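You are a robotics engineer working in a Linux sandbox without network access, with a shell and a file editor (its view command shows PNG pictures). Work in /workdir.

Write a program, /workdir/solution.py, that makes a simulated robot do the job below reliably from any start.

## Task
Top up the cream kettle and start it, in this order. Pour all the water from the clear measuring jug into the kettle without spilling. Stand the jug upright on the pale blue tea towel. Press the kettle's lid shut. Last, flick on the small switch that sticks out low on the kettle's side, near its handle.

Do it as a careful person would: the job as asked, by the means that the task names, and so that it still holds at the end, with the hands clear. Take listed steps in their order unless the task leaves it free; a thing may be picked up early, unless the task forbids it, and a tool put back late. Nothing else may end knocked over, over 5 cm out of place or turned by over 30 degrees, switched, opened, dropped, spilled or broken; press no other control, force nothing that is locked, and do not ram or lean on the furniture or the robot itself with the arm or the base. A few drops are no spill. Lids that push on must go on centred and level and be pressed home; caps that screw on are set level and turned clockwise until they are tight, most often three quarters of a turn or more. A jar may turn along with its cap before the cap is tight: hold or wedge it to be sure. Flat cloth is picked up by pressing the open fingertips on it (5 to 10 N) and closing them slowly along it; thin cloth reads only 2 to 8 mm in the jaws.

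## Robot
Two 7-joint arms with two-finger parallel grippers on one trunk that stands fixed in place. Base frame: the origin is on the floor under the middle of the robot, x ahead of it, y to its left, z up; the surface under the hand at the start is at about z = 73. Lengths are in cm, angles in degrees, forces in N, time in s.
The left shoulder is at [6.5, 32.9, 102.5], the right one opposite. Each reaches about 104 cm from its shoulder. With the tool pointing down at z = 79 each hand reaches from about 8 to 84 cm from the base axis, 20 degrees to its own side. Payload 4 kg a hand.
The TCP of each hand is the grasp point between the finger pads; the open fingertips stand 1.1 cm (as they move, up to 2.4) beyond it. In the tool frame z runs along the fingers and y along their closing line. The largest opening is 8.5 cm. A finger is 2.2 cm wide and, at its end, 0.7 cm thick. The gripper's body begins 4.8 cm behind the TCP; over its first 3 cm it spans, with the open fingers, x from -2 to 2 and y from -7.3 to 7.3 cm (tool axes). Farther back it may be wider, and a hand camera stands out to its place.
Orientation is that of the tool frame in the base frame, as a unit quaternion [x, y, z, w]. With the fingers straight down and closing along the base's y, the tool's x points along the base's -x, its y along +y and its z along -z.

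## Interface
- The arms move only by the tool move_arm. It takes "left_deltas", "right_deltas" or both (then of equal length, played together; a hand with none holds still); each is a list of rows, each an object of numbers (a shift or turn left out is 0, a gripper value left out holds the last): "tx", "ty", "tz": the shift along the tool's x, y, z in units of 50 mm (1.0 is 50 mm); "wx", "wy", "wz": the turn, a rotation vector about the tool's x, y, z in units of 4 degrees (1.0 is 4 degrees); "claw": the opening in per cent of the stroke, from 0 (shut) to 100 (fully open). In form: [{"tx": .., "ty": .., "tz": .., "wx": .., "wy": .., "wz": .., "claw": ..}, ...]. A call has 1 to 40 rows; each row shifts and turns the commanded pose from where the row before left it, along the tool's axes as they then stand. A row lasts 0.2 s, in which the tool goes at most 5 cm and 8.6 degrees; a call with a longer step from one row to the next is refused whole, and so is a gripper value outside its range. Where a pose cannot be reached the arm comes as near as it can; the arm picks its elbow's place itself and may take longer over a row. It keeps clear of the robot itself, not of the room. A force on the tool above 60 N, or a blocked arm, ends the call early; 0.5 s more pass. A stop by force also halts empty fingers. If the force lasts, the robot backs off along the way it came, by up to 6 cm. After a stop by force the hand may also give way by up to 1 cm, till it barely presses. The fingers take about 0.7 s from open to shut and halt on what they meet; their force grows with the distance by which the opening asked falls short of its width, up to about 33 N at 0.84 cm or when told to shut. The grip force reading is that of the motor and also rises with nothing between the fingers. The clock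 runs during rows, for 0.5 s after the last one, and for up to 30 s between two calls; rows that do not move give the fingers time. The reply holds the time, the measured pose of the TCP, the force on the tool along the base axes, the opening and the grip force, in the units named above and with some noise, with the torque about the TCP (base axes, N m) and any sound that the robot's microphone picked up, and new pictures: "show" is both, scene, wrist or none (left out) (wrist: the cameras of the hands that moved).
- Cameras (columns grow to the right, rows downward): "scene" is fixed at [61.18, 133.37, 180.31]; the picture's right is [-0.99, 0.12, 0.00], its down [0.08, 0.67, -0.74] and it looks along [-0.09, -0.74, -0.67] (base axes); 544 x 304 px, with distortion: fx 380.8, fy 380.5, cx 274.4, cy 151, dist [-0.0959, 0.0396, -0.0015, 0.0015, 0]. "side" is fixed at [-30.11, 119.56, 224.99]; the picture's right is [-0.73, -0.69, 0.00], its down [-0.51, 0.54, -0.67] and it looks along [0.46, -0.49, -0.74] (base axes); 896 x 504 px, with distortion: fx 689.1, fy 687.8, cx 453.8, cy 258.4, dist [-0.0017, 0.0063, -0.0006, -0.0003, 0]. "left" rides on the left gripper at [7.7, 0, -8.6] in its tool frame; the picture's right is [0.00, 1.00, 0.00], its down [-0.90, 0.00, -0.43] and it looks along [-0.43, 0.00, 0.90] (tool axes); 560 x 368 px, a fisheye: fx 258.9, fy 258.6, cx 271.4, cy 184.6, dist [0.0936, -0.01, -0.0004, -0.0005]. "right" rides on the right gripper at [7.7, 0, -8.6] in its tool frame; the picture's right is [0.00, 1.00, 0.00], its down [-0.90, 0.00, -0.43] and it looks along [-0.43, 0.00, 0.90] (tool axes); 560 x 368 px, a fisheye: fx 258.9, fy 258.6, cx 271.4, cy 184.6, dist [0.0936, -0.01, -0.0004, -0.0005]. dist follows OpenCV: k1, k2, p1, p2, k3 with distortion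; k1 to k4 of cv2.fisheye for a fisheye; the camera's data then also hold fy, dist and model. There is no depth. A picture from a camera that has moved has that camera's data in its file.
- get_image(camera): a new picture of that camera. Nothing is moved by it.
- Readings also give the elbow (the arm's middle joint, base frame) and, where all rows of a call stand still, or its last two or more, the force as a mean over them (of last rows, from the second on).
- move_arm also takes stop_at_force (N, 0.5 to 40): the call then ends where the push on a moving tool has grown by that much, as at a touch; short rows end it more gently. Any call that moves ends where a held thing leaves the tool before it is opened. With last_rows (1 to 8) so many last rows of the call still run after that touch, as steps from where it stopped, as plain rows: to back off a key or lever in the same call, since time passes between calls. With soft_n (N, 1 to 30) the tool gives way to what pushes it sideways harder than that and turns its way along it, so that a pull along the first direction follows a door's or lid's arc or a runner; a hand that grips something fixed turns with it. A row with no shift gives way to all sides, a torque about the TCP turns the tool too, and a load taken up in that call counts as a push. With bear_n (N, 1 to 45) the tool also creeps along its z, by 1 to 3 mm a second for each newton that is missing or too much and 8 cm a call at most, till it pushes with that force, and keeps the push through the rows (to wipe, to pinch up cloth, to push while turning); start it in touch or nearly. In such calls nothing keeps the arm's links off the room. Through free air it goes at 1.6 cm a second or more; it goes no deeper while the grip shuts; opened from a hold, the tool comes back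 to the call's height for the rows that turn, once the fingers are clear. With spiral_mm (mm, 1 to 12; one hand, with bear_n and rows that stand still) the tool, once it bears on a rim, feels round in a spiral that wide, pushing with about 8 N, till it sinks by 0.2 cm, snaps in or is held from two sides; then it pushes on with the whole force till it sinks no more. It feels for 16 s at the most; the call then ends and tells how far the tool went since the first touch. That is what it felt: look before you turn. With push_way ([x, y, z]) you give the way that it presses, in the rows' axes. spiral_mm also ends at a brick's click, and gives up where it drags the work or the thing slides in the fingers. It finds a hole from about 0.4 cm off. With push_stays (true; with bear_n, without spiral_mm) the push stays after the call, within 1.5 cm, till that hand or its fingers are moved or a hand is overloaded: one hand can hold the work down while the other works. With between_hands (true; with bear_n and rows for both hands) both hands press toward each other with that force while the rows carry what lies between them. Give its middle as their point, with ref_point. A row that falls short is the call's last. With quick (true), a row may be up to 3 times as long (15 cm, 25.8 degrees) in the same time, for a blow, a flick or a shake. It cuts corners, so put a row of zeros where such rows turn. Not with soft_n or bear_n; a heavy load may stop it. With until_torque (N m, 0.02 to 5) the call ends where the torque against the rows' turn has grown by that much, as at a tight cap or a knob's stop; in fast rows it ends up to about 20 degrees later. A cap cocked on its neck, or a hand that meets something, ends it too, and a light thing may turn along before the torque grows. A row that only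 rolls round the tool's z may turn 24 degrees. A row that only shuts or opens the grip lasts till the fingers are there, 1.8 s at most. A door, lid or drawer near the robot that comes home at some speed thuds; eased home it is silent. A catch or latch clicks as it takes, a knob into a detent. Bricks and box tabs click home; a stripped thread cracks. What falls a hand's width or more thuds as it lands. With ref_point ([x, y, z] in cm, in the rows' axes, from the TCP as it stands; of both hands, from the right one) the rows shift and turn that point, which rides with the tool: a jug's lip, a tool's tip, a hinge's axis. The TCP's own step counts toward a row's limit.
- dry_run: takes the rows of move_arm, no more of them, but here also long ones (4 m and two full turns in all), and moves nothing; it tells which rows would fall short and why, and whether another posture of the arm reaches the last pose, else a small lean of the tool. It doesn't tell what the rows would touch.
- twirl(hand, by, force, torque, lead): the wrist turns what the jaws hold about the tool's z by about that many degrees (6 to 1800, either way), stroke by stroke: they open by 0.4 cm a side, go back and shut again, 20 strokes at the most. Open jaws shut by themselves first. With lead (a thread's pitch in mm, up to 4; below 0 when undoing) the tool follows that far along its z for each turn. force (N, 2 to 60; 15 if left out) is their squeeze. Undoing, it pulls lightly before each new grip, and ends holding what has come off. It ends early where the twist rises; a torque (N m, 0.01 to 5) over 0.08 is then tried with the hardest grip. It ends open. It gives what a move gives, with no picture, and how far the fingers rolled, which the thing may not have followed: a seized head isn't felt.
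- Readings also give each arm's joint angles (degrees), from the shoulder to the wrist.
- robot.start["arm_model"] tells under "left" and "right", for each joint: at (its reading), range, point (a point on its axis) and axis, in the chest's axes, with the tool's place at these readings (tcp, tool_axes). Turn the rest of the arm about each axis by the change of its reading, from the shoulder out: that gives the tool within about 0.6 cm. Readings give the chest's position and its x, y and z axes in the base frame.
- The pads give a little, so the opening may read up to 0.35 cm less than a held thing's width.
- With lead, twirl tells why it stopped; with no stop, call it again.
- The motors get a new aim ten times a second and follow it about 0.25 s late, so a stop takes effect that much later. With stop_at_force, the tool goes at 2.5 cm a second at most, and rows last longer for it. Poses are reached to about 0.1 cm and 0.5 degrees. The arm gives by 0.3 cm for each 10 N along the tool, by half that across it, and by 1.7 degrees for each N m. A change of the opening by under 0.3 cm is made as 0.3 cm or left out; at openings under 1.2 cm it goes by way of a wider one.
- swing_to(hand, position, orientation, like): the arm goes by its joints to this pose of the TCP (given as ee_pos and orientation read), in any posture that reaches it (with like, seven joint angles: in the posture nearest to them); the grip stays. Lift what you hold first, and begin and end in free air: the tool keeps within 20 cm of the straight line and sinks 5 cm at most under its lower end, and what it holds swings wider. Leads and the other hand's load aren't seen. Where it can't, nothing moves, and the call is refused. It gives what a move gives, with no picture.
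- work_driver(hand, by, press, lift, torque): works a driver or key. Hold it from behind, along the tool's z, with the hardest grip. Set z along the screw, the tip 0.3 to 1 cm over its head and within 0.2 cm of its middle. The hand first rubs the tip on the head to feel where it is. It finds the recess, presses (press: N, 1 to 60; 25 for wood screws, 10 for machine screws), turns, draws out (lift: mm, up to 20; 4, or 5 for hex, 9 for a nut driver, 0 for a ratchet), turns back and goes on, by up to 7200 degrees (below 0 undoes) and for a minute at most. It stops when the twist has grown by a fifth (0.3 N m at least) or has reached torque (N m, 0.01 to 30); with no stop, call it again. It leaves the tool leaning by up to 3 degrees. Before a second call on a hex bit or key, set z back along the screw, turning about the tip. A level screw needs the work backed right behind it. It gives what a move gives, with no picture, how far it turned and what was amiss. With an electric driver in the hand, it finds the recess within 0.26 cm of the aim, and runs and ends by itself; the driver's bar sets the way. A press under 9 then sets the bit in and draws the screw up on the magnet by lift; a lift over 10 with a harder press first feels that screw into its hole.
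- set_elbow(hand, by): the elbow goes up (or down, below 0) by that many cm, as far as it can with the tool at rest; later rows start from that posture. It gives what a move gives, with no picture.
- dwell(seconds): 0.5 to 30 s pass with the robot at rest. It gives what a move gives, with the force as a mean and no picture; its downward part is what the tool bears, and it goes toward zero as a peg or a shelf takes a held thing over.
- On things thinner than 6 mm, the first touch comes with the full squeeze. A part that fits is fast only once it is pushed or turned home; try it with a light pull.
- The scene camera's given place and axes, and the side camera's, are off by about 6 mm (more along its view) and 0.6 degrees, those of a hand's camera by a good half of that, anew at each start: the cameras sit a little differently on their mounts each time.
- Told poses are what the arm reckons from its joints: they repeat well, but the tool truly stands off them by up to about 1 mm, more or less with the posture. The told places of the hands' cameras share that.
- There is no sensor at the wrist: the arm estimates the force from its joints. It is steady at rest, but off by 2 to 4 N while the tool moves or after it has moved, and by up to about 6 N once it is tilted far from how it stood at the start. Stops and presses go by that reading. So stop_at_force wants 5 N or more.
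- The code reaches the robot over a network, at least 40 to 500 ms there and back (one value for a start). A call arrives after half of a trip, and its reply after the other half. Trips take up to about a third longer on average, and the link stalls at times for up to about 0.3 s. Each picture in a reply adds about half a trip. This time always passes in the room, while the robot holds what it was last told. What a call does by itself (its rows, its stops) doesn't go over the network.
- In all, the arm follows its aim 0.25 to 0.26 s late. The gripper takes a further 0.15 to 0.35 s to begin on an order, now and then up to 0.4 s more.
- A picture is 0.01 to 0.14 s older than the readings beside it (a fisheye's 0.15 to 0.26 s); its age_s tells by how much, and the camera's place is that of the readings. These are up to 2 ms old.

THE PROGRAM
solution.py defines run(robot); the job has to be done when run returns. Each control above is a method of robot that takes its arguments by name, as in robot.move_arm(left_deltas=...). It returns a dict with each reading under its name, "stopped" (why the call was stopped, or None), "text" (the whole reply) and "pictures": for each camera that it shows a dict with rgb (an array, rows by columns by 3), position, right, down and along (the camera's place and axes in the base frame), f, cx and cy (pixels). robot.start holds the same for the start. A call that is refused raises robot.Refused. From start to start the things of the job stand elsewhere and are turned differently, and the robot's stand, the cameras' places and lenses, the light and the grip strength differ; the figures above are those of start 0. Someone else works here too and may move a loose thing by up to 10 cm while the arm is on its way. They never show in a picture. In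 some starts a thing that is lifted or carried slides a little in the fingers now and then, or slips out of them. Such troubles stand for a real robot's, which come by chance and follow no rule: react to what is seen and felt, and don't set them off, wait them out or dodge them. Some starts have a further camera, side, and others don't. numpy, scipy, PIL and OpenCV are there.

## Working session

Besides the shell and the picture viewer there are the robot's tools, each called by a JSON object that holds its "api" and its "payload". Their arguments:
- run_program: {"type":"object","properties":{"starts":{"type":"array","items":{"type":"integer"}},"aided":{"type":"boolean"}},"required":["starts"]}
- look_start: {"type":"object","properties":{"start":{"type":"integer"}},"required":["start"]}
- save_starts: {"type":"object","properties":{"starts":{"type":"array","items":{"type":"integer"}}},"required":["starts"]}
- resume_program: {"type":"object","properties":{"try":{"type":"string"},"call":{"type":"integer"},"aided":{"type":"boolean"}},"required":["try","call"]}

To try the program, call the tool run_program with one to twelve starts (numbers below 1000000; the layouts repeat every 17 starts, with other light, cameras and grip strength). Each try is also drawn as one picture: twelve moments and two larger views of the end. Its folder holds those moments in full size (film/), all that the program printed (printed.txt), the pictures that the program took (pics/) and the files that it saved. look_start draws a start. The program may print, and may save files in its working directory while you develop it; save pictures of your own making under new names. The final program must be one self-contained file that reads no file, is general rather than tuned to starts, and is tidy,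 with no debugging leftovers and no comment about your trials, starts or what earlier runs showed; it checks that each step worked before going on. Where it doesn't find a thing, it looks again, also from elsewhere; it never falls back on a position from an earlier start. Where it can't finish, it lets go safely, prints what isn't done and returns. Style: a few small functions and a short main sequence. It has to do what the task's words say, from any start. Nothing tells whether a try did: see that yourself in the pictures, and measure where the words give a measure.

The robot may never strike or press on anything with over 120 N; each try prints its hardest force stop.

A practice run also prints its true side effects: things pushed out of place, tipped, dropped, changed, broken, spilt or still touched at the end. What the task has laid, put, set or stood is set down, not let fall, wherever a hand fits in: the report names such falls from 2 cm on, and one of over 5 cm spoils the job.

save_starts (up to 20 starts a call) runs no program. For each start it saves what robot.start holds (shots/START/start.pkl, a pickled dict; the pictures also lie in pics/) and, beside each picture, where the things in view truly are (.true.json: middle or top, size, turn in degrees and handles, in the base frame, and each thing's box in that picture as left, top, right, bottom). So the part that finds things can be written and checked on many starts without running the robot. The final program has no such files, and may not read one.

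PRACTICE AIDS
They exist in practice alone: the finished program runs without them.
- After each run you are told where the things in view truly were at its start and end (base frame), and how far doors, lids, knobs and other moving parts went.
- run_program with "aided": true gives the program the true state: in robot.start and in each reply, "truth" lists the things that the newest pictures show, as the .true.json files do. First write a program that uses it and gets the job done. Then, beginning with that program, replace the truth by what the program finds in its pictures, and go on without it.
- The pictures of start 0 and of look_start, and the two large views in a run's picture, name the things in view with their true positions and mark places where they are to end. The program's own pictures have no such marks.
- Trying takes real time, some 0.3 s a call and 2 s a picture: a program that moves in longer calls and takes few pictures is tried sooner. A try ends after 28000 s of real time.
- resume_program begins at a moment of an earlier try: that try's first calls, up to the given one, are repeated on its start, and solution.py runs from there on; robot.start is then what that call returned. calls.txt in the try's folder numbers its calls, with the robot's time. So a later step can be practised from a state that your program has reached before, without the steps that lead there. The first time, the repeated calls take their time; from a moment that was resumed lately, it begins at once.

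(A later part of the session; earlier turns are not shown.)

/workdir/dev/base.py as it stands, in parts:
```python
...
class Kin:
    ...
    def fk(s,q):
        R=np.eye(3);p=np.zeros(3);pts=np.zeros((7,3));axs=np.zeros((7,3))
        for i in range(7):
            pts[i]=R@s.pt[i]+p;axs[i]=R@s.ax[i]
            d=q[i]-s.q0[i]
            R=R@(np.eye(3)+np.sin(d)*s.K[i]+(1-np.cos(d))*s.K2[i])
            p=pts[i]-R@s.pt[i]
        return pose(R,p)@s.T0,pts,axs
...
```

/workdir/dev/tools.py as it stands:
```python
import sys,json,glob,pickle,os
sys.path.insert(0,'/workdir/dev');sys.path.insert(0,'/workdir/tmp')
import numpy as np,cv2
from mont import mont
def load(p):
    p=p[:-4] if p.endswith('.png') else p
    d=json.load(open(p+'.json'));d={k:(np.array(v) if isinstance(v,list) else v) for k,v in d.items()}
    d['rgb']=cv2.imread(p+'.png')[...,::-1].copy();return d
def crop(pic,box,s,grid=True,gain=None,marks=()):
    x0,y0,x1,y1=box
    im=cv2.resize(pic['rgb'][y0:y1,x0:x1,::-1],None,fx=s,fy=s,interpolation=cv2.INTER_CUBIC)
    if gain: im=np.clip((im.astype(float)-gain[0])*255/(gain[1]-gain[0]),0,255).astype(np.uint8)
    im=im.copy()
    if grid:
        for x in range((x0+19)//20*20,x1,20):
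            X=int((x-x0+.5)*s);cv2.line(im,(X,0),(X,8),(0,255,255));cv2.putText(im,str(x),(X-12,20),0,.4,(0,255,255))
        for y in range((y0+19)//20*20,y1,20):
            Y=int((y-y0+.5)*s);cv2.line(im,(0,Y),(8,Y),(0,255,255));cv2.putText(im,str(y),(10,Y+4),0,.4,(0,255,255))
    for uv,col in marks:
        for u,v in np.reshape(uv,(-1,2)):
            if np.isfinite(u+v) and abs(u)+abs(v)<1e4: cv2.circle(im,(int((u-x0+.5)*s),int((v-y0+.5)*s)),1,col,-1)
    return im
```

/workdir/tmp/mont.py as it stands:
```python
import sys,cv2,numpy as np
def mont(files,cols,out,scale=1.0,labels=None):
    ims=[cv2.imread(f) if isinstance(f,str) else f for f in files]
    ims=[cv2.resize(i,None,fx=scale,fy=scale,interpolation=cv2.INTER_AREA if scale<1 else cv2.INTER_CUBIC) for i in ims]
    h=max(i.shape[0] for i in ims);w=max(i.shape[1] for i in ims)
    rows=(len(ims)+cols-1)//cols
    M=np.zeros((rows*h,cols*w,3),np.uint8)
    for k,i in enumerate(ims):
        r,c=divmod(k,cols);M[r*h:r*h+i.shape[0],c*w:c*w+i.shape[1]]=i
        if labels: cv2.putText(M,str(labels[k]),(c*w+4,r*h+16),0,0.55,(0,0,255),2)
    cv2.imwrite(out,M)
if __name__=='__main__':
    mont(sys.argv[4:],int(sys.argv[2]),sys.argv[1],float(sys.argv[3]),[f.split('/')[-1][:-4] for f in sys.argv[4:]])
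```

{"api": "run_program", "payload": {"starts": [9], "aided": true}}

```text
start 9: the program ran to its end; ended at 45 s after 48 calls; force stops 0; side effects: none; picture: runs/006_start9/film.png
truly, at the start (base frame, cm): measuring jug middle [33.7, 56.4, 80.2], turned -163.0 degrees; kettle middle [72.0, 50.6, 84.4], turned -90.0 degrees; tea towel middle [49.9, -25.1, 73.1], its own corners [[62.8, -7.1, 73.1], [33.0, -12.1, 73.1], [37.5, -42.2, 73.1], [67.3, -37.1, 73.1]], 100% lying open; kettle lid middle [72.1, 48.4, 100.2], turned to 82.0 degrees (shut 0.0, open 82.0); kettle switch middle [62.4, 48.2, 76.8], turned to 0.0 degrees (shut 0.0, open 14.0); mug middle [45.0, 36.3, 77.7], turned 180.0 degrees
truly, at the end (base frame, cm): measuring jug middle [33.7, 56.4, 80.2], turned -163.0 degrees; kettle middle [72.0, 50.7, 84.4], turned -90.0 degrees; tea towel middle [49.9, -25.1, 73.1], its own corners [[62.8, -7.1, 73.1], [33.0, -12.1, 73.1], [37.5, -42.2, 73.1], [67.3, -37.1, 73.1]], 100% lying open; kettle lid middle [72.1, 53.4, 94.5], turned to -0.0 degrees (shut 0.0, open 82.0); kettle switch middle [62.5, 48.3, 75.9], turned to 14.0 degrees (shut 0.0, open 14.0); mug middle [45.0, 36.3, 77.7], turned 180.0 degrees; kettle base middle [72.0, 53.8, 74.1], turned -90.0 degrees; mug middle [60.0, 26.3, 77.7], turned -100.0 degrees; mug middle [42.0, 19.3, 77.7], turned -140.0 degrees; flask cup middle [80.0, 20.0, 96.2], turned -90.0 degrees; vacuum flask middle [80.0, 20.0, 85.6], turned -90.0 degrees
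truly, parts that move: kettle lid turns from 0 (shut) to 82 (open) degrees: 82 at the start, -0 to 82 on the way, -0 at the end; kettle switch turns from 0 (shut) to 14 (open) degrees: 0 at the start, 0 to 14 on the way, 14 at the end
ang 0.3 gap 0.0 grip 22.7 F [ 0.4 -1.2  1.2] M [ 0.04 -0.01  0.18] q [-26.  45. -22.  97.  43.  31. 127.] stop None [('kettle', None, [72.0, 50.7, 84.4], -90.0), ('kettle lid', -0.0, [72.1, 53.4, 94.5], None), ('kettle switch', 0.2, [62.4, 48.3, 76.8], None), ('kettle base', None, [72.0, 53.8, 74.1], -90.0)] []
('press', 1) pos [61.31 47.66 79.22] err 0.05 ang 0.3 gap 0.0 grip 21.0 F [ 0.5 -1.3  1.8] M [ 0.11  0.05 -0.01] q [-26.  46. -21.  97.  43.  30. 127.] stop None [('kettle', None, [72.0, 50.7, 84.4], -90.0), ('kettle lid', -0.0, [72.1, 53.4, 94.5], None), ('kettle switch', 4.7, [62.4, 48.3, 76.5], None), ('kettle base', None, [72.0, 53.8, 74.1], -90.0)] []
('press', 2) pos [61.35 47.59 78.7 ] err 0.07 ang 0.3 gap 0.0 grip 25.1 F [-0.4 -1.6  1.2] M [0.08 0.02 0.11] q [-25.  46. -21.  97.  43.  30. 126.] stop None [('kettle', None, [72.0, 50.7, 84.4], -90.0), ('kettle lid', -0.0, [72.1, 53.4, 94.5], None), ('kettle switch', 14.0, [62.5, 48.3, 75.9], None), ('kettle base', None, [72.0, 53.8, 74.1], -90.0)] ['heard: click']
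('press', 3) pos [61.37 47.65 78.35] err 0.15 ang 0.2 gap 0.0 grip 21.6 F [0.6 0.2 2.7] M [0.03 0.14 0.12] q [-25.  46. -20.  97.  44.  29. 126.] stop None [('kettle', None, [72.0, 50.6, 84.4], -90.0), ('kettle lid', -0.0, [72.1, 53.4, 94.5], None), ('kettle switch', 14.0, [62.5, 48.3, 75.8], None), ('kettle base', None, [72.0, 53.8, 74.1], -90.0)] []
t: 42.3
left_ee_pos: [61.37, 47.65, 78.35]
left_orientation: [-0.254, 0.956, 0.038, 0.14]
left_ft_force: [0.6, 0.2, 2.7]
left_torque: [0.03, 0.14, 0.12]
left_finger_gap: 0.0
left_finger_force: 21.6
left_joint angles: [-25.0, 46.4, -20.4, 97.0, 43.7, 28.9, 125.8]
left_elbow: [33.19, 46.31, 131.68]
right_ee_pos: [37.3, 5.36, 121.5]
right_orientation: [0.001, 1.0, 0.0, 0.0]
right_ft_force: [0.0, -2.3, 0.5]
right_torque: [0.46, -0.11, -0.11]
right_finger_gap: 8.5
right_finger_force: 0.0
right_joint angles: [51.3, 30.1, 1.6, 34.3, -0.9, 115.6, 129.7]
right_elbow: [19.61, -16.79, 138.91]
left joints allow a turn about the tool's z of: [70.0, -360.0]
chest position: [-0.01, -0.01, 102.51]
chest axes: [[1.0, 0.0, 0.0], [0.0, 1.0, 0.0], [0.0, 0.0, 1.0]]
end pos [58.83 46.18 91.11] err 0.06 ang 0.2 gap 0.0 grip 24.8 F [0.5 0.6 0.6] M [-0.08  0.16 -0.19] q [-32.  33. -31.  96.  34.  44. 134.] stop None [('kettle', None, [72.0, 50.7, 84.4], -90.0), ('kettle lid', -0.0, [72.1, 53.4, 94.5], None), ('kettle switch', 14.0, [62.5, 48.3, 75.9], None), ('kettle base', None, [72.0, 53.8, 74.1], -90.0)] []
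```

```bash
cd /workdir && sed -E "s/ q \[[^]]*\]//; s/\('kettle base.*\)\]//; s/gap 0.0 grip [0-9.]+//; s/M \[[^]]*\]//; s/\('kettle switch[^)]*\),//" runs/006_start9/printed.txt | grep -v -E '^(right|left_|chest)' | cut -c1-250 | head -22; python3 tmp/mont.py tmp/a.png 3 1.0 $(ls runs/006_start9/pics/*left.png | tail -n +2)
```

```text
ready pos [ 70.8   44.24 107.41] err 0.05 ang 0.1  F [ 2.   1.  -0.4]  stop None [('kettle', None, [72.0, 50.6, 84.4], -90.0), ('kettle lid', 82.0, [72.1, 48.4, 100.2], None),   []
80 pos [ 70.86  47.03 107.08] err 0.08 ang 0.2  F [1.6 1.  1.1]  stop None [('kettle', None, [72.0, 50.6, 84.4], -90.0), ('kettle lid', 82.0, [72.1, 48.4, 100.2], None),   []
70 pos [ 70.83  48.89 106.98] err 0.06 ang 0.2  F [ 1.2 -2.1  0.1]  stop None [('kettle', None, [72.0, 50.6, 84.4], -90.0), ('kettle lid', 77.3, [72.1, 48.9, 100.1], None),   []
60 pos [ 70.85  50.67 106.55] err 0.06 ang 0.2  F [1.  0.  0.2]  stop None [('kettle', None, [72.0, 50.6, 84.4], -90.0), ('kettle lid', -0.0, [72.1, 53.4, 94.5], None),   ['heard: click']
50 pos [ 70.83  52.31 105.73] err 0.07 ang 0.2  F [0.8 0.1 0.8]  stop None [('kettle', None, [72.0, 50.6, 84.4], -90.0), ('kettle lid', -0.0, [72.1, 53.4, 94.5], None),   []
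40 pos [ 70.88  53.89 104.67] err 0.07 ang 0.2  F [ 1.3 -0.3  1.5]  stop None [('kettle', None, [72.0, 50.6, 84.4], -90.0), ('kettle lid', -0.0, [72.1, 53.4, 94.5], None),   []
30 pos [ 70.78  55.22 103.41] err 0.08 ang 0.2  F [ 1.7 -0.6  1.5]  stop None [('kettle', None, [72.0, 50.6, 84.4], -90.0), ('kettle lid', -0.0, [72.1, 53.4, 94.5], None),   []
20 pos [ 70.86  56.34 101.92] err 0.08 ang 0.2  F [ 0.4 -1.3  1.9]  stop None [('kettle', None, [72.0, 50.6, 84.4], -90.0), ('kettle lid', -0.0, [72.1, 53.4, 94.5], None),   []
10 pos [ 70.82  57.09 100.3 ] err 0.04 ang 0.2  F [ 1.  -1.6  2. ]  stop None [('kettle', None, [72.0, 50.6, 84.4], -90.0), ('kettle lid', -0.0, [72.1, 53.4, 94.5], None),   []
above pos [70.81 57.61 99.59] err 0.04 ang 0.1  F [ 1.8 -1.3  0.3]  stop None [('kettle', None, [72.0, 50.6, 84.4], -90.0), ('kettle lid', -0.0, [72.1, 53.4, 94.5], None),   []
pressed pos [70.83 57.64 97.52] err 0.00 ang 0.0  F [ 0.3 -1.4  2.2]  stop stopped in row 13 (left hand): the force on the tool changed by as much as was asked; the commanded pose now lies on the row's line, as far along as the tool got [('kettle', N
t: 24.4
left joints allow a turn about the tool's z of: [210.0, -220.0]
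stopped in row 13 (left hand): the force on the tool changed by as much as was asked; the commanded pose now lies on the row's line, as far along as the tool got
off pos [ 70.86  57.61 109.38] err 0.15 ang 0.0  F [ 1.5 -1.3  0.6]  stop None [('kettle', None, [72.0, 50.7, 84.4], -90.0), ('kettle lid', -0.0, [72.1, 53.4, 94.5], None),   []
over switch pos [61.36 47.63 81.49] err 0.03 ang 0.3  F [0.1 0.9 2.9]  stop None [('kettle', None, [72.0, 50.7, 84.4], -90.0), ('kettle lid', -0.0, [72.1, 53.4, 94.5], None),   []
('press', 0) pos [61.32 47.67 79.67] err 0.05 ang 0.3  F [ 0.4 -1.2  1.2]  stop None [('kettle', None, [72.0, 50.7, 84.4], -90.0), ('kettle lid', -0.0, [72.1, 53.4, 94.5], None),   []
('press', 1) pos [61.31 47.66 79.22] err 0.05 ang 0.3  F [ 0.5 -1.3  1.8]  stop None [('kettle', None, [72.0, 50.7, 84.4], -90.0), ('kettle lid', -0.0, [72.1, 53.4, 94.5], None),   []
('press', 2) pos [61.35 47.59 78.7 ] err 0.07 ang 0.3  F [-0.4 -1.6  1.2]  stop None [('kettle', None, [72.0, 50.7, 84.4], -90.0), ('kettle lid', -0.0, [72.1, 53.4, 94.5], None),   ['heard: click']
('press', 3) pos [61.37 47.65 78.35] err 0.15 ang 0.2  F [0.6 0.2 2.7]  stop None [('kettle', None, [72.0, 50.6, 84.4], -90.0), ('kettle lid', -0.0, [72.1, 53.4, 94.5], None),   []
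t: 42.3
left joints allow a turn about the tool's z of: [70.0, -360.0]
```

View /workdir/tmp/a.png

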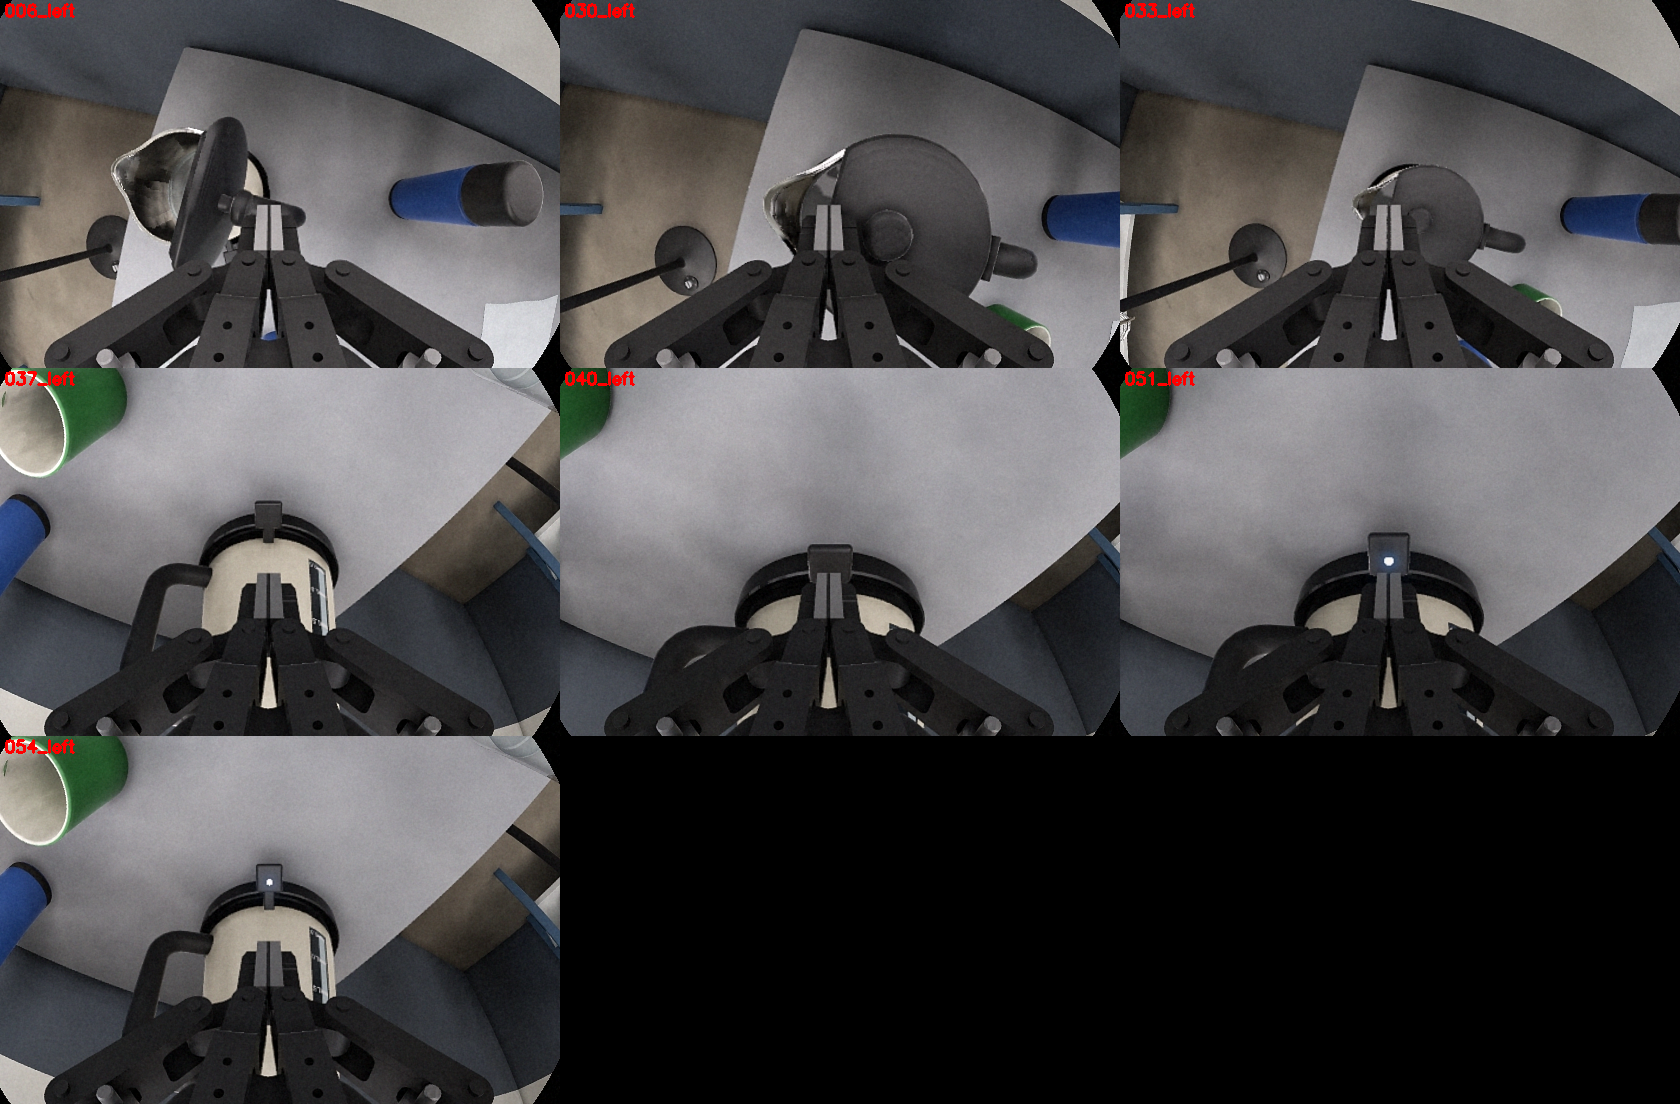

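```bash
cd /workdir
cat > dev/p1_core.py <<'EOF'
"""Pour the measuring jug into the kettle, stand it on the towel, shut the lid, switch on.

Lengths are in cm and angles in degrees; poses are 4 x 4 matrices in the base frame.
The frames of the jug and of the kettle lie on the table under their axis, x toward the handle.
"""
import cv2
import numpy as np
from scipy import ndimage, optimize, signal, spatial
from scipy.spatial.transform import Rotation

X, Y, Z = np.eye(3)
TABLE = 73.0


class Trouble(Exception):
    """A step did not work out."""


# ---------------------------------------------------------------- geometry

def unit(v):
    return np.asarray(v, float) / np.linalg.norm(v, axis=-1, keepdims=True)


def heading(angle):
    a = np.radians(angle)
    return np.stack([np.cos(a), np.sin(a), 0 * a], -1)


def azimuth(v):
    return np.degrees(np.arctan2(v[1], v[0]))


def wrap(angle):
    return (angle + 180) % 360 - 180


def pose(place=(0, 0, 0), turn=(0, 0, 0)):
    """The pose with this origin and this rotation vector."""
    T = np.eye(4)
    T[:3, :3] = Rotation.from_rotvec(turn, degrees=True).as_matrix()
    T[:3, 3] = place
    return T


def turn_of(T):
    return Rotation.from_matrix(T[:3, :3]).as_rotvec(degrees=True)


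def apply(T, points):
    return np.asarray(points, float) @ T[:3, :3].T + T[:3, 3]


def raised(T, by):
    return pose(Z * by) @ T


def backed(T, by):
    return T @ pose(-Z * by)


def pointing(place, course, pitch, roll=0):
    """A tool pose that points along a course, pitched down; with no roll the camera is on top."""
    return pose(place, Z * course) @ pose(turn=Y * (90 + pitch)) @ pose(turn=Z * (180 + roll))


def apart(A, B):
    """The distance and the angle between two poses."""
    return np.linalg.norm(A[:3, 3] - B[:3, 3]), np.linalg.norm(turn_of(np.linalg.inv(A) @ B))


def eased(steps):
    """Fractions of a way that starts and ends gently, its longest step 1 / steps."""
    n = max(1, int(np.ceil(steps * np.pi / 2)))
    return (1 - np.cos(np.pi * np.arange(1, n + 1) / n)) / 2


def line(A, B, cm=4.5, degrees=8.0):
    distance, angle = apart(A, B)
    shift, turn = B[:3, 3] - A[:3, 3], turn_of(np.linalg.inv(A) @ B)
    return [pose(shift * u) @ A @ pose(turn=turn * u) for u in eased(max(distance / cm, angle / degrees))]


# ---------------------------------------------------------------- the arms

SHOULDER = np.array([6.0, 33.0, 102.5])
UPPER_ARM, FOREARM, HAND = 42.1, 31.4, 31.0
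FINGERTIP = 2.4
CAMERA_PLACE, CAMERA_DIP = np.array([7.7, 0, -8.6]), 25.5


def wrist_of(T):
    return apply(T, -Z * HAND) - SHOULDER


def posture(T):
    """The left arm's joint angles for a tool pose, with the elbow up and the wrist little wound."""
    wrist = wrist_of(T)
    span = np.clip(np.linalg.norm(wrist), 15, UPPER_ARM + FOREARM - 0.1)
    rise = np.arccos((UPPER_ARM ** 2 + span ** 2 - FOREARM ** 2) / (2 * UPPER_ARM * span))
    q2 = np.degrees(np.arccos(unit(wrist)[2]) - rise)
    q4 = np.degrees(np.arccos((span ** 2 - UPPER_ARM ** 2 - FOREARM ** 2) / (2 * UPPER_ARM * FOREARM)))
    M = pose(turn=-Y * (q2 + q4)) @ pose(turn=-Z * azimuth(wrist)) @ T @ pose(turn=Z * 180)
    q5, q6, q7 = azimuth(M[:, 2]), np.degrees(np.arccos(np.clip(M[2, 2], -1, 1))), 180 - azimuth(M[2])
    wrists = wrap(np.array([[q5, q6, q7], [q5 + 180, -q6, q7 + 180]]))
    return np.r_[-azimuth(wrist), q2, 0, q4, min(wrists, key=lambda w: abs(w[0]) + 0.5 * abs(w[2]))]


def slack(path):
    """Roughly how many cm the left arm has to spare at the worst of these tool poses."""
    def spare(T):
        wrist = wrist_of(T)
        span = np.linalg.norm(wrist)
        return min(span - 25.5, 72 - span, (115 - abs(posture(T)[5])) / 3, 53 - wrist[1], wrist[0] + 6)
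    return min(map(spare, path))


def sweep(A, B, cm=3.0, degrees=5.0):
    """A way for the left hand that leads the wrist round the shoulder instead of past it."""
    a, b = wrist_of(A), wrist_of(B)
    ends = np.array([[np.hypot(*w[:2]), azimuth(w), w[2]] for w in (a, b)])
    turn = turn_of(B @ np.linalg.inv(A))

    def at(u):
        radius, angle, height = ends[0] + u * (ends[1] - ends[0])
        T = pose(turn=turn * u) @ A
        T[:3, 3] = SHOULDER + radius * heading(angle) + height * Z + HAND * T[:3, 2]
        return T
    longest = max(apart(at(u), at(u + 0.1))[0] for u in np.arange(0, 1, 0.1))
    return [at(u) for u in eased(max(10 * longest / cm, np.linalg.norm(turn) / degrees))]


class Arm:
    """One arm: moves it along lists of tool poses and keeps its latest readings."""

    def __init__(self, robot, side):
        self.robot, self.side = robot, side
        self.read(robot.start)
        self.aim = self.pose

    def read(self, reply):
        self.reply = reply
        self.pose = pose(reply[self.side + "_ee_pos"],
                         Rotation.from_quat(reply[self.side + "_orientation"]).as_rotvec(degrees=True))
        self.gap = reply[self.side + "_finger_gap"]

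    def rows(self, path, claw=None):
        steps = [np.linalg.inv(A) @ B for A, B in zip([self.aim] + path, path)]
        rows = [dict(zip(("tx", "ty", "tz", "wx", "wy", "wz"), np.r_[S[:3, 3] / 5, turn_of(S) / 4].tolist()))
                for S in steps]
        return rows if claw is None else [dict(row, claw=claw) for row in rows]

    def feel(self, path, claw=None, **options):
        """Follow the path and tell whether something stopped the hand on its way."""
        for first in range(0, len(path), 40):
            part = path[first:first + 40]
            self.read(self.robot.move_arm(**{self.side + "_deltas": self.rows(part, claw)}, **options))
            self.aim = self.pose if self.reply["stopped"] else part[-1]
            if self.reply["stopped"]:
                return True
        return False

    def follow(self, path, claw=None, **options):
        if self.feel(path, claw, **options):
            raise Trouble(self.reply["stopped"])
        self.check_arrival()

    def check_arrival(self):
        distance, angle = apart(self.pose, self.aim)
        if distance > 1.0 or angle > 3.5:
            self.aim = self.pose
            raise Trouble(f"the {self.side} hand missed its pose by {distance:.1f} cm and {angle:.0f} degrees")

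    def go(self, T, cm=4.5, degrees=8.0, **options):
        self.follow(line(self.aim, T, cm, degrees), **options)

    def grip(self, claw):
        self.feel([self.aim] * 6, claw)

    def swing(self, T, like=None):
        """Go by the joints, through free air, to a pose."""
        like = posture(T) if like is None else like
        quaternion = Rotation.from_matrix(T[:3, :3]).as_quat()
        self.read(self.robot.swing_to(hand=self.side, position=T[:3, 3].tolist(),
                                      orientation=quaternion.tolist(), like=list(map(float, like))))
        self.aim = T
        self.check_arrival()

    def picture(self):
        return self.robot.get_image(camera=self.side)["pictures"][self.side]


def viewpoint(target, course, dip, distance):
    """The tool pose whose camera looks at a target from this distance."""
    T = pointing(target, course, dip - CAMERA_DIP)
    sight = heading(course) * np.cos(np.radians(dip)) - Z * np.sin(np.radians(dip))
    return pose(-sight * distance) @ T @ pose(-CAMERA_PLACE)
EOF
cat > tmp/t.py <<'EOF'
exec(open('/workdir/dev/p1_core.py').read())
import pickle
np.set_printoptions(suppress=True,linewidth=200,precision=2)
import sys;sys.path.insert(0,'/workdir/dev');import base
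s=pickle.load(open('/workdir/shots/6/start.pkl','rb'));k=base.Kin(s,'left')
for T in (pointing([50,69,82],28,25),pointing([50,50,100],0,90,180),pointing([60,-20,82],-50,25),viewpoint(np.array([45,55,87.]),0,90,33)):
    q=posture(T);print(T[:3].round(2).tolist(),q,apart(k.fk(np.radians(q))[0],T),slack([T]))
EOF
python3 tmp/t.py
```

```text
[[0.37, 0.47, 0.8, 50.0], [0.2, -0.88, 0.43, 69.0], [0.91, 0.0, -0.42, 82.0]] [-49.92  55.92   0.   133.35  20.65 -73.64   3.59] (np.float64(0.19390816802464245), np.float64(0.018619915241003763)) 5.215007015513347
[[-1.0, -0.0, 0.0, 50.0], [-0.0, 1.0, 0.0, 50.0], [-0.0, -0.0, -1.0, 100.0]] [ -21.12   24.35    0.     83.95    0.     71.71 -158.88] (np.float64(0.1833192049094619), np.float64(0.017817714005058632)) 14.430943412606979
[[0.27, -0.77, 0.58, 60.0], [-0.32, -0.64, -0.69, -20.0], [0.91, 0.0, -0.42, 82.0]] [ 41.21  58.92   0.    99.16  11.62 -43.42  -4.76] (np.float64(0.18263531482926001), np.float64(0.02282691035190814)) 22.84565063884952
[[0.9, 0.0, 0.43, 41.75], [0.0, -1.0, 0.0, 55.0], [0.43, 0.0, -0.9, 108.92]] [-44.48   1.3    0.   102.87 -20.66  58.75  52.62] (np.float64(0.15693468636398575), np.float64(0.01970185489301917)) 18.75022334616362
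```

```bash
cd /workdir && cat > dev/aided_steps.py <<'EOF'

import pickle
LOG = []
def note(tag, arm, cam=None):
    r = arm.robot.get_image(camera=cam or arm.side)
    pic = r["pictures"][cam or arm.side]
    th = {}
    for t in r.get("truth", []): th.setdefault(t["name"], t)
    LOG.append(dict(tag=tag, pic=pic, truth=th, tool=arm.pose.copy(), gap=arm.gap))
    s = f"{tag}: t {r['t'] if 't' in r else ''} q {np.round(arm.reply[arm.side+'_joint angles']).astype(int).tolist()} gap {arm.gap} F {arm.reply[arm.side+'_ft_force']}"
    j = th.get("measuring jug")
    if j and arm.side == 'left' and arm.gap < 1.5 and arm.gap > 0.3:
        inv = np.linalg.inv(arm.pose @ np.linalg.inv(HOLD))
        s += f" inhand handle {apply(inv, j['handles'][0]).round(1)} centre {apply(inv, j['centre']).round(1)} tilt {j['tilt']}"
    print(s)
    return th
def frame(t, off):
    c = np.array(t["centre"]) - off * heading(t["yaw"]); c[2] = TABLE
    return pose(c, Z * t["yaw"])

LIP = np.array([-7.1, 0, 14.5])
HOLD = pose([9.5, 0, 9.0], Y * 2.5) @ backed(pointing((0, 0, 0), -90, 25), 1.0)
OPEN_HOLD = pose(X * 0.5) @ HOLD
READY = backed(OPEN_HOLD, 5)
HOVER = viewpoint(np.array([9.5, 4, 14.5]), -90, 70, 33)
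CARRY = 36.5

def travel(arm, T):
    if arm.aim[2, 3] < 111:
        up = raised(arm.aim, 112 - arm.aim[2, 3])
        while slack([up]) < 1 and np.hypot(*wrist_of(up)[:2]) > 35:
            up = pose(-2 * heading(azimuth(wrist_of(up)))) @ up
        arm.go(raised(arm.aim, min(8, 112 - arm.aim[2, 3])))
        arm.go(up)
    above = raised(T, max(0, 112 - T[2, 3]))
    while slack([above]) < 1 and np.hypot(*wrist_of(above)[:2]) > 35:
        above = pose(-2 * heading(azimuth(wrist_of(above)))) @ above
    arm.swing(above)
    arm.go(T)

def pinch_arc(jug, by):
    arcs = [[jug @ pose(turn=Z * by * u) @ pointing([9.4, 0, 11.5], 180, 90, roll) for u in np.r_[0, eased(abs(by) / 7)]] for roll in (0, 180)]
    return min(arcs, key=lambda arc: max(abs(posture(T)[6]) for T in arc))

def best_turn(jug):
    def cost(by):
        end = jug @ pose(turn=Z * by)
        spare = slack([end @ HOVER, end @ READY, raised(end @ READY, 6), end @ HOLD, raised(end @ HOLD, 8), raised(end @ HOLD, CARRY)])
        if by:
            arc = pinch_arc(jug, by)
            spare = min(spare, slack(arc), (170 - max(abs(posture(T)[6]) for T in arc)) / 3)
        return abs(by) / 30 + (1 if by else 0) + 4 * max(0, (5 if by else 2) - spare)
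    return min(range(-180, 181, 10), key=cost)

def pouring(kettle, course, tilt):
    height = np.interp(tilt, [0, 20, 30, 40, 50, 60, 80], [CARRY + LIP[2] - 21.2, 19, 12.5, 8.5, 6, 4.5, 2.5])
    lip = apply(kettle, [-1.5, 0, 21.2 + height])
    return pose(lip, Z * (course + 180)) @ pose(turn=-Y * tilt) @ pose(-LIP)

def steps(robot):
    left, right = Arm(robot, "left"), Arm(robot, "right")
    th = {}
    for t in robot.start["truth"]: th.setdefault(t["name"], t)
    for c, p in robot.start["pictures"].items(): LOG.append(dict(tag="start_" + c, pic=p, truth=th, tool=left.pose, gap=8.5))
    right.go(pointing([36, -55, 119], -35, 90, 180))
    note("towel", right)
    jug, kettle = frame(th["measuring jug"], 1.5), frame(th["kettle"], 3.2)
    towel = np.array(th["tea towel"]["centre"])
    mouth = apply(kettle, Z * 21.2)
    az = azimuth(mouth - SHOULDER)
    travel(left, viewpoint(mouth, az - 25, 78, 30)); note("kettle1", left)
    left.go(viewpoint(mouth, az + 25, 58, 35)); note("kettle2", left)
    rim = apply(jug, Z * 14.4)
    left.go(viewpoint(rim, azimuth(rim - SHOULDER), 95, 35)); t = note("jug1", left)
    jug = frame(t["measuring jug"], 1.5)
    for attempt in range(4):
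        by = best_turn(jug); print("turn", by)
        if by:
            arc = pinch_arc(jug, by)
            travel(left, raised(arc[0], 20)); t = note("pinch_hi", left)
            left.go(raised(arc[0], 7), claw=70); t = note("pinch_lo", left)
            if "measuring jug" in t and apart(jug, frame(t["measuring jug"], 1.5))[0] > 0.7:
                print("MOVED"); jug = frame(t["measuring jug"], 1.5); left.go(raised(left.aim, 15)); continue
            left.go(arc[0]); left.grip(0); print("pinch gap", left.gap)
            left.follow(arc[1:]); left.grip(70); left.go(raised(left.aim, 10))
            jug = jug @ pose(turn=Z * by)
        travel(left, jug @ HOVER); t = note("hover", left)
        seen = frame(t["measuring jug"], 1.5); print("off", np.round(apart(seen, jug), 1))
        if apart(seen, jug)[0] > 2: print("MOVED"); jug = seen; continue
        jug = seen
        left.go(jug @ READY, claw=40); t = note("ready", left)
        seen = frame(t["measuring jug"], 1.5)
        if apart(seen, jug)[0] > 1: print("MOVED"); jug = seen; left.go(raised(left.aim, 20)); continue
        left.go(jug @ OPEN_HOLD, cm=2); note("in", left)
        left.feel(line(left.aim, jug @ HOLD, 0.2) + [jug @ HOLD] * 4, 0); note("shut", left); print(left.reply["left_torque"])
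        break
    left.go(raised(left.aim, 3), cm=1); note("lifted", left)
    left.go(raised(left.aim, CARRY - 3), cm=3); note("high", left)
    look = pose(mouth * [1, 1, 0] - 24 * heading(az) + Z * (TABLE + CARRY), Z * (az + 90)) @ pose(-X * 7) @ HOLD
    left.follow(sweep(left.aim, look)); t = note("look", left)
    kettle = frame(t["kettle"], 3.2)
    course = azimuth(kettle[:, 0]) + 8
    P = lambda tilts: [pouring(kettle, course, a) @ HOLD for a in tilts]
    left.follow(sweep(left.aim, P([0])[0])); note("pour0", left)
    left.follow(P(35 * eased(35 / 2.5))); note("pour35", left)
    left.follow(P(np.arange(36, 71.0))); note("pour70", left)
    left.follow(P(list(np.arange(71, 106.0)) + [105] * 5)); note("pour105", left)
    left.follow(P(105 - 105 * eased(105 / 4))); note("poured", left)
    t = note("towel2", right)
    towel = np.array(t["tea towel"]["centre"])
    goal = pose([*towel[:2], TABLE + 0.3], Z * (azimuth(towel - SHOULDER) + 90))
    left.follow(sweep(left.aim, raised(goal, CARRY) @ HOLD, 4, 7)); note("over_towel", left)
    left.go(raised(goal, 3) @ HOLD); note("low", left); note("towel3", right)
    hit = left.feel(line(left.aim, raised(goal, -1.5) @ HOLD, 0.4), stop_at_force=6); print("touch", hit, left.pose[2, 3] - (goal @ HOLD)[2, 3])
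    note("down", left)
    T = left.aim @ np.linalg.inv(HOLD)
    left.follow(line(left.aim, T @ OPEN_HOLD, 0.2) + [T @ OPEN_HOLD] * 3, 40)
    left.go(T @ READY, cm=2); note("released", left)
    left.go(T @ HOVER); t = note("placed", left); note("towel4", right); print(t.get("measuring jug"))
    # lid
    travel(left, viewpoint(mouth, az, 75, 32)); t = note("kettle3", left)
    kettle = frame(t["kettle"], 3.2)
    def touch(angle, off):
        p = apply(kettle @ pose([6.2, 0, 21.5], Y * angle), [-7.45, 0, 2.6 + off])
        return pointing(p, az, 60) @ pose([0.5, 0, -FINGERTIP])
    left.go(raised(touch(82, 3), 8), claw=0); left.go(touch(82, 3))
    left.follow([touch(82, 2), touch(82, 1.2)] + [touch(a, 1.2) for a in np.arange(79, 0, -4)] + [touch(0, 1.2)]); print([l for l in left.reply["text"].split("\n") if "heard" in l])
    hit = left.feel(line(left.aim, touch(0, -1.5), 0.4), stop_at_force=10); print("lid touch", hit, left.pose[2, 3] - touch(0, 0)[2, 3])
    left.go(raised(left.aim, 6))
    left.go(viewpoint(mouth, az, 75, 32)); t = note("kettle4", left)
    kettle = frame(t["kettle"], 3.2)
    out = azimuth(kettle[:, 0]) - 60
    S = backed(pointing(apply(kettle, 11.3 * heading(-60) + Z * 4.2), out + 180, 73, 180), FINGERTIP)
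    travel(left, backed(S, 22)); note("switch_far", left)
    left.go(backed(raised(S, 1.5), 7)); note("switch_near", left)
    left.go(raised(S, 1.5))
    hit = left.feel(line(left.aim, raised(S, -1.3), 0.4), stop_at_force=8); print("switch", hit, [l for l in left.reply["text"].split("\n") if "heard" in l])
    left.go(raised(S, 1.5)); left.go(backed(raised(S, 1.5), 7)); note("switch_on", left)
    left.go(backed(S, 30))

def run(robot):
    try:
        steps(robot)
    except (Trouble, robot.Refused, KeyError) as e:
        print("TROUBLE", repr(e))
    pickle.dump(LOG, open("log.pkl", "wb"))
EOF
cat dev/p1_core.py dev/aided_steps.py > solution.py; python3 - <<'EOF'
exec(open('/workdir/solution.py').read())
import json,glob
for i in range(17):
    th={}
    for f in glob.glob(f'/workdir/shots/{i}/pics/*.true.json'):
        for t in json.load(open(f))['things']: th[t['name']]=t
    jug=frame(th['measuring jug'],1.5);k=frame(th['kettle'],3.2);by=best_turn(jug);end=jug@pose(turn=Z*by)
    print(i,th['measuring jug']['yaw'],by,round(slack([end@READY,end@HOVER,end@HOLD]),1),posture(end@HOLD).round(0),round(slack([pouring(k,-82,a)@HOLD for a in range(0,106,15)]),1))
EOF
```

```text
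0 -166.0 0 8.6 [   3.   55.    0.  116. -109.  -68.    6.] 10.1
1 -171.0 0 7.9 [  12.   55.    0.  119. -113.  -67.    3.] 14.3
2 33.0 50 10.2 [-65.  58.   0. 103.  83. -61. -24.] 11.1
3 -167.0 0 10.6 [ -6.  55.   0. 122. -98. -65.   1.] 11.1
4 65.0 20 8.1 [-72.  58.   0. 103.  88. -63. -25.] 11.1
5 -136.0 -30 7.3 [  14.   55.    0.  129. -115.  -63.   -7.] 14.3
6 118.0 -10 6.1 [-57.  55.   0. 126.  40. -65.  -3.] 11.1
7 4.0 50 5.8 [-78.  57.   0. 107. 121. -73. -18.] 14.3
8 156.0 40 5.0 [   5.   55.    0.  134. -105.  -62.  -12.] 14.3
9 -163.0 0 4.1 [  14.   55.    0.  135. -115.  -60.  -14.] 14.3
10 109.0 -10 5.6 [-73.  55.   0. 130.  63. -67.   2.] 11.4
11 109.0 -20 6.8 [-69.  55.   0. 128.  70. -66.   0.] 14.3
12 -174.0 0 6.8 [  25.   55.    0.  128. -118.  -64.   -6.] 14.3
13 111.0 -60 7.8 [-75.  55.   0. 127. 114. -64.  -1.] 10.1
14 -133.0 -40 7.4 [  18.   55.    0.  123. -115.  -66.   -0.] 10.1
15 98.0 -10 6.3 [-58.  55.   0. 128.  60. -66.  -0.] 11.1
16 96.0 110 3.8 [  13.   56.    0.  136. -123.  -58.  -13.] 10.1
```

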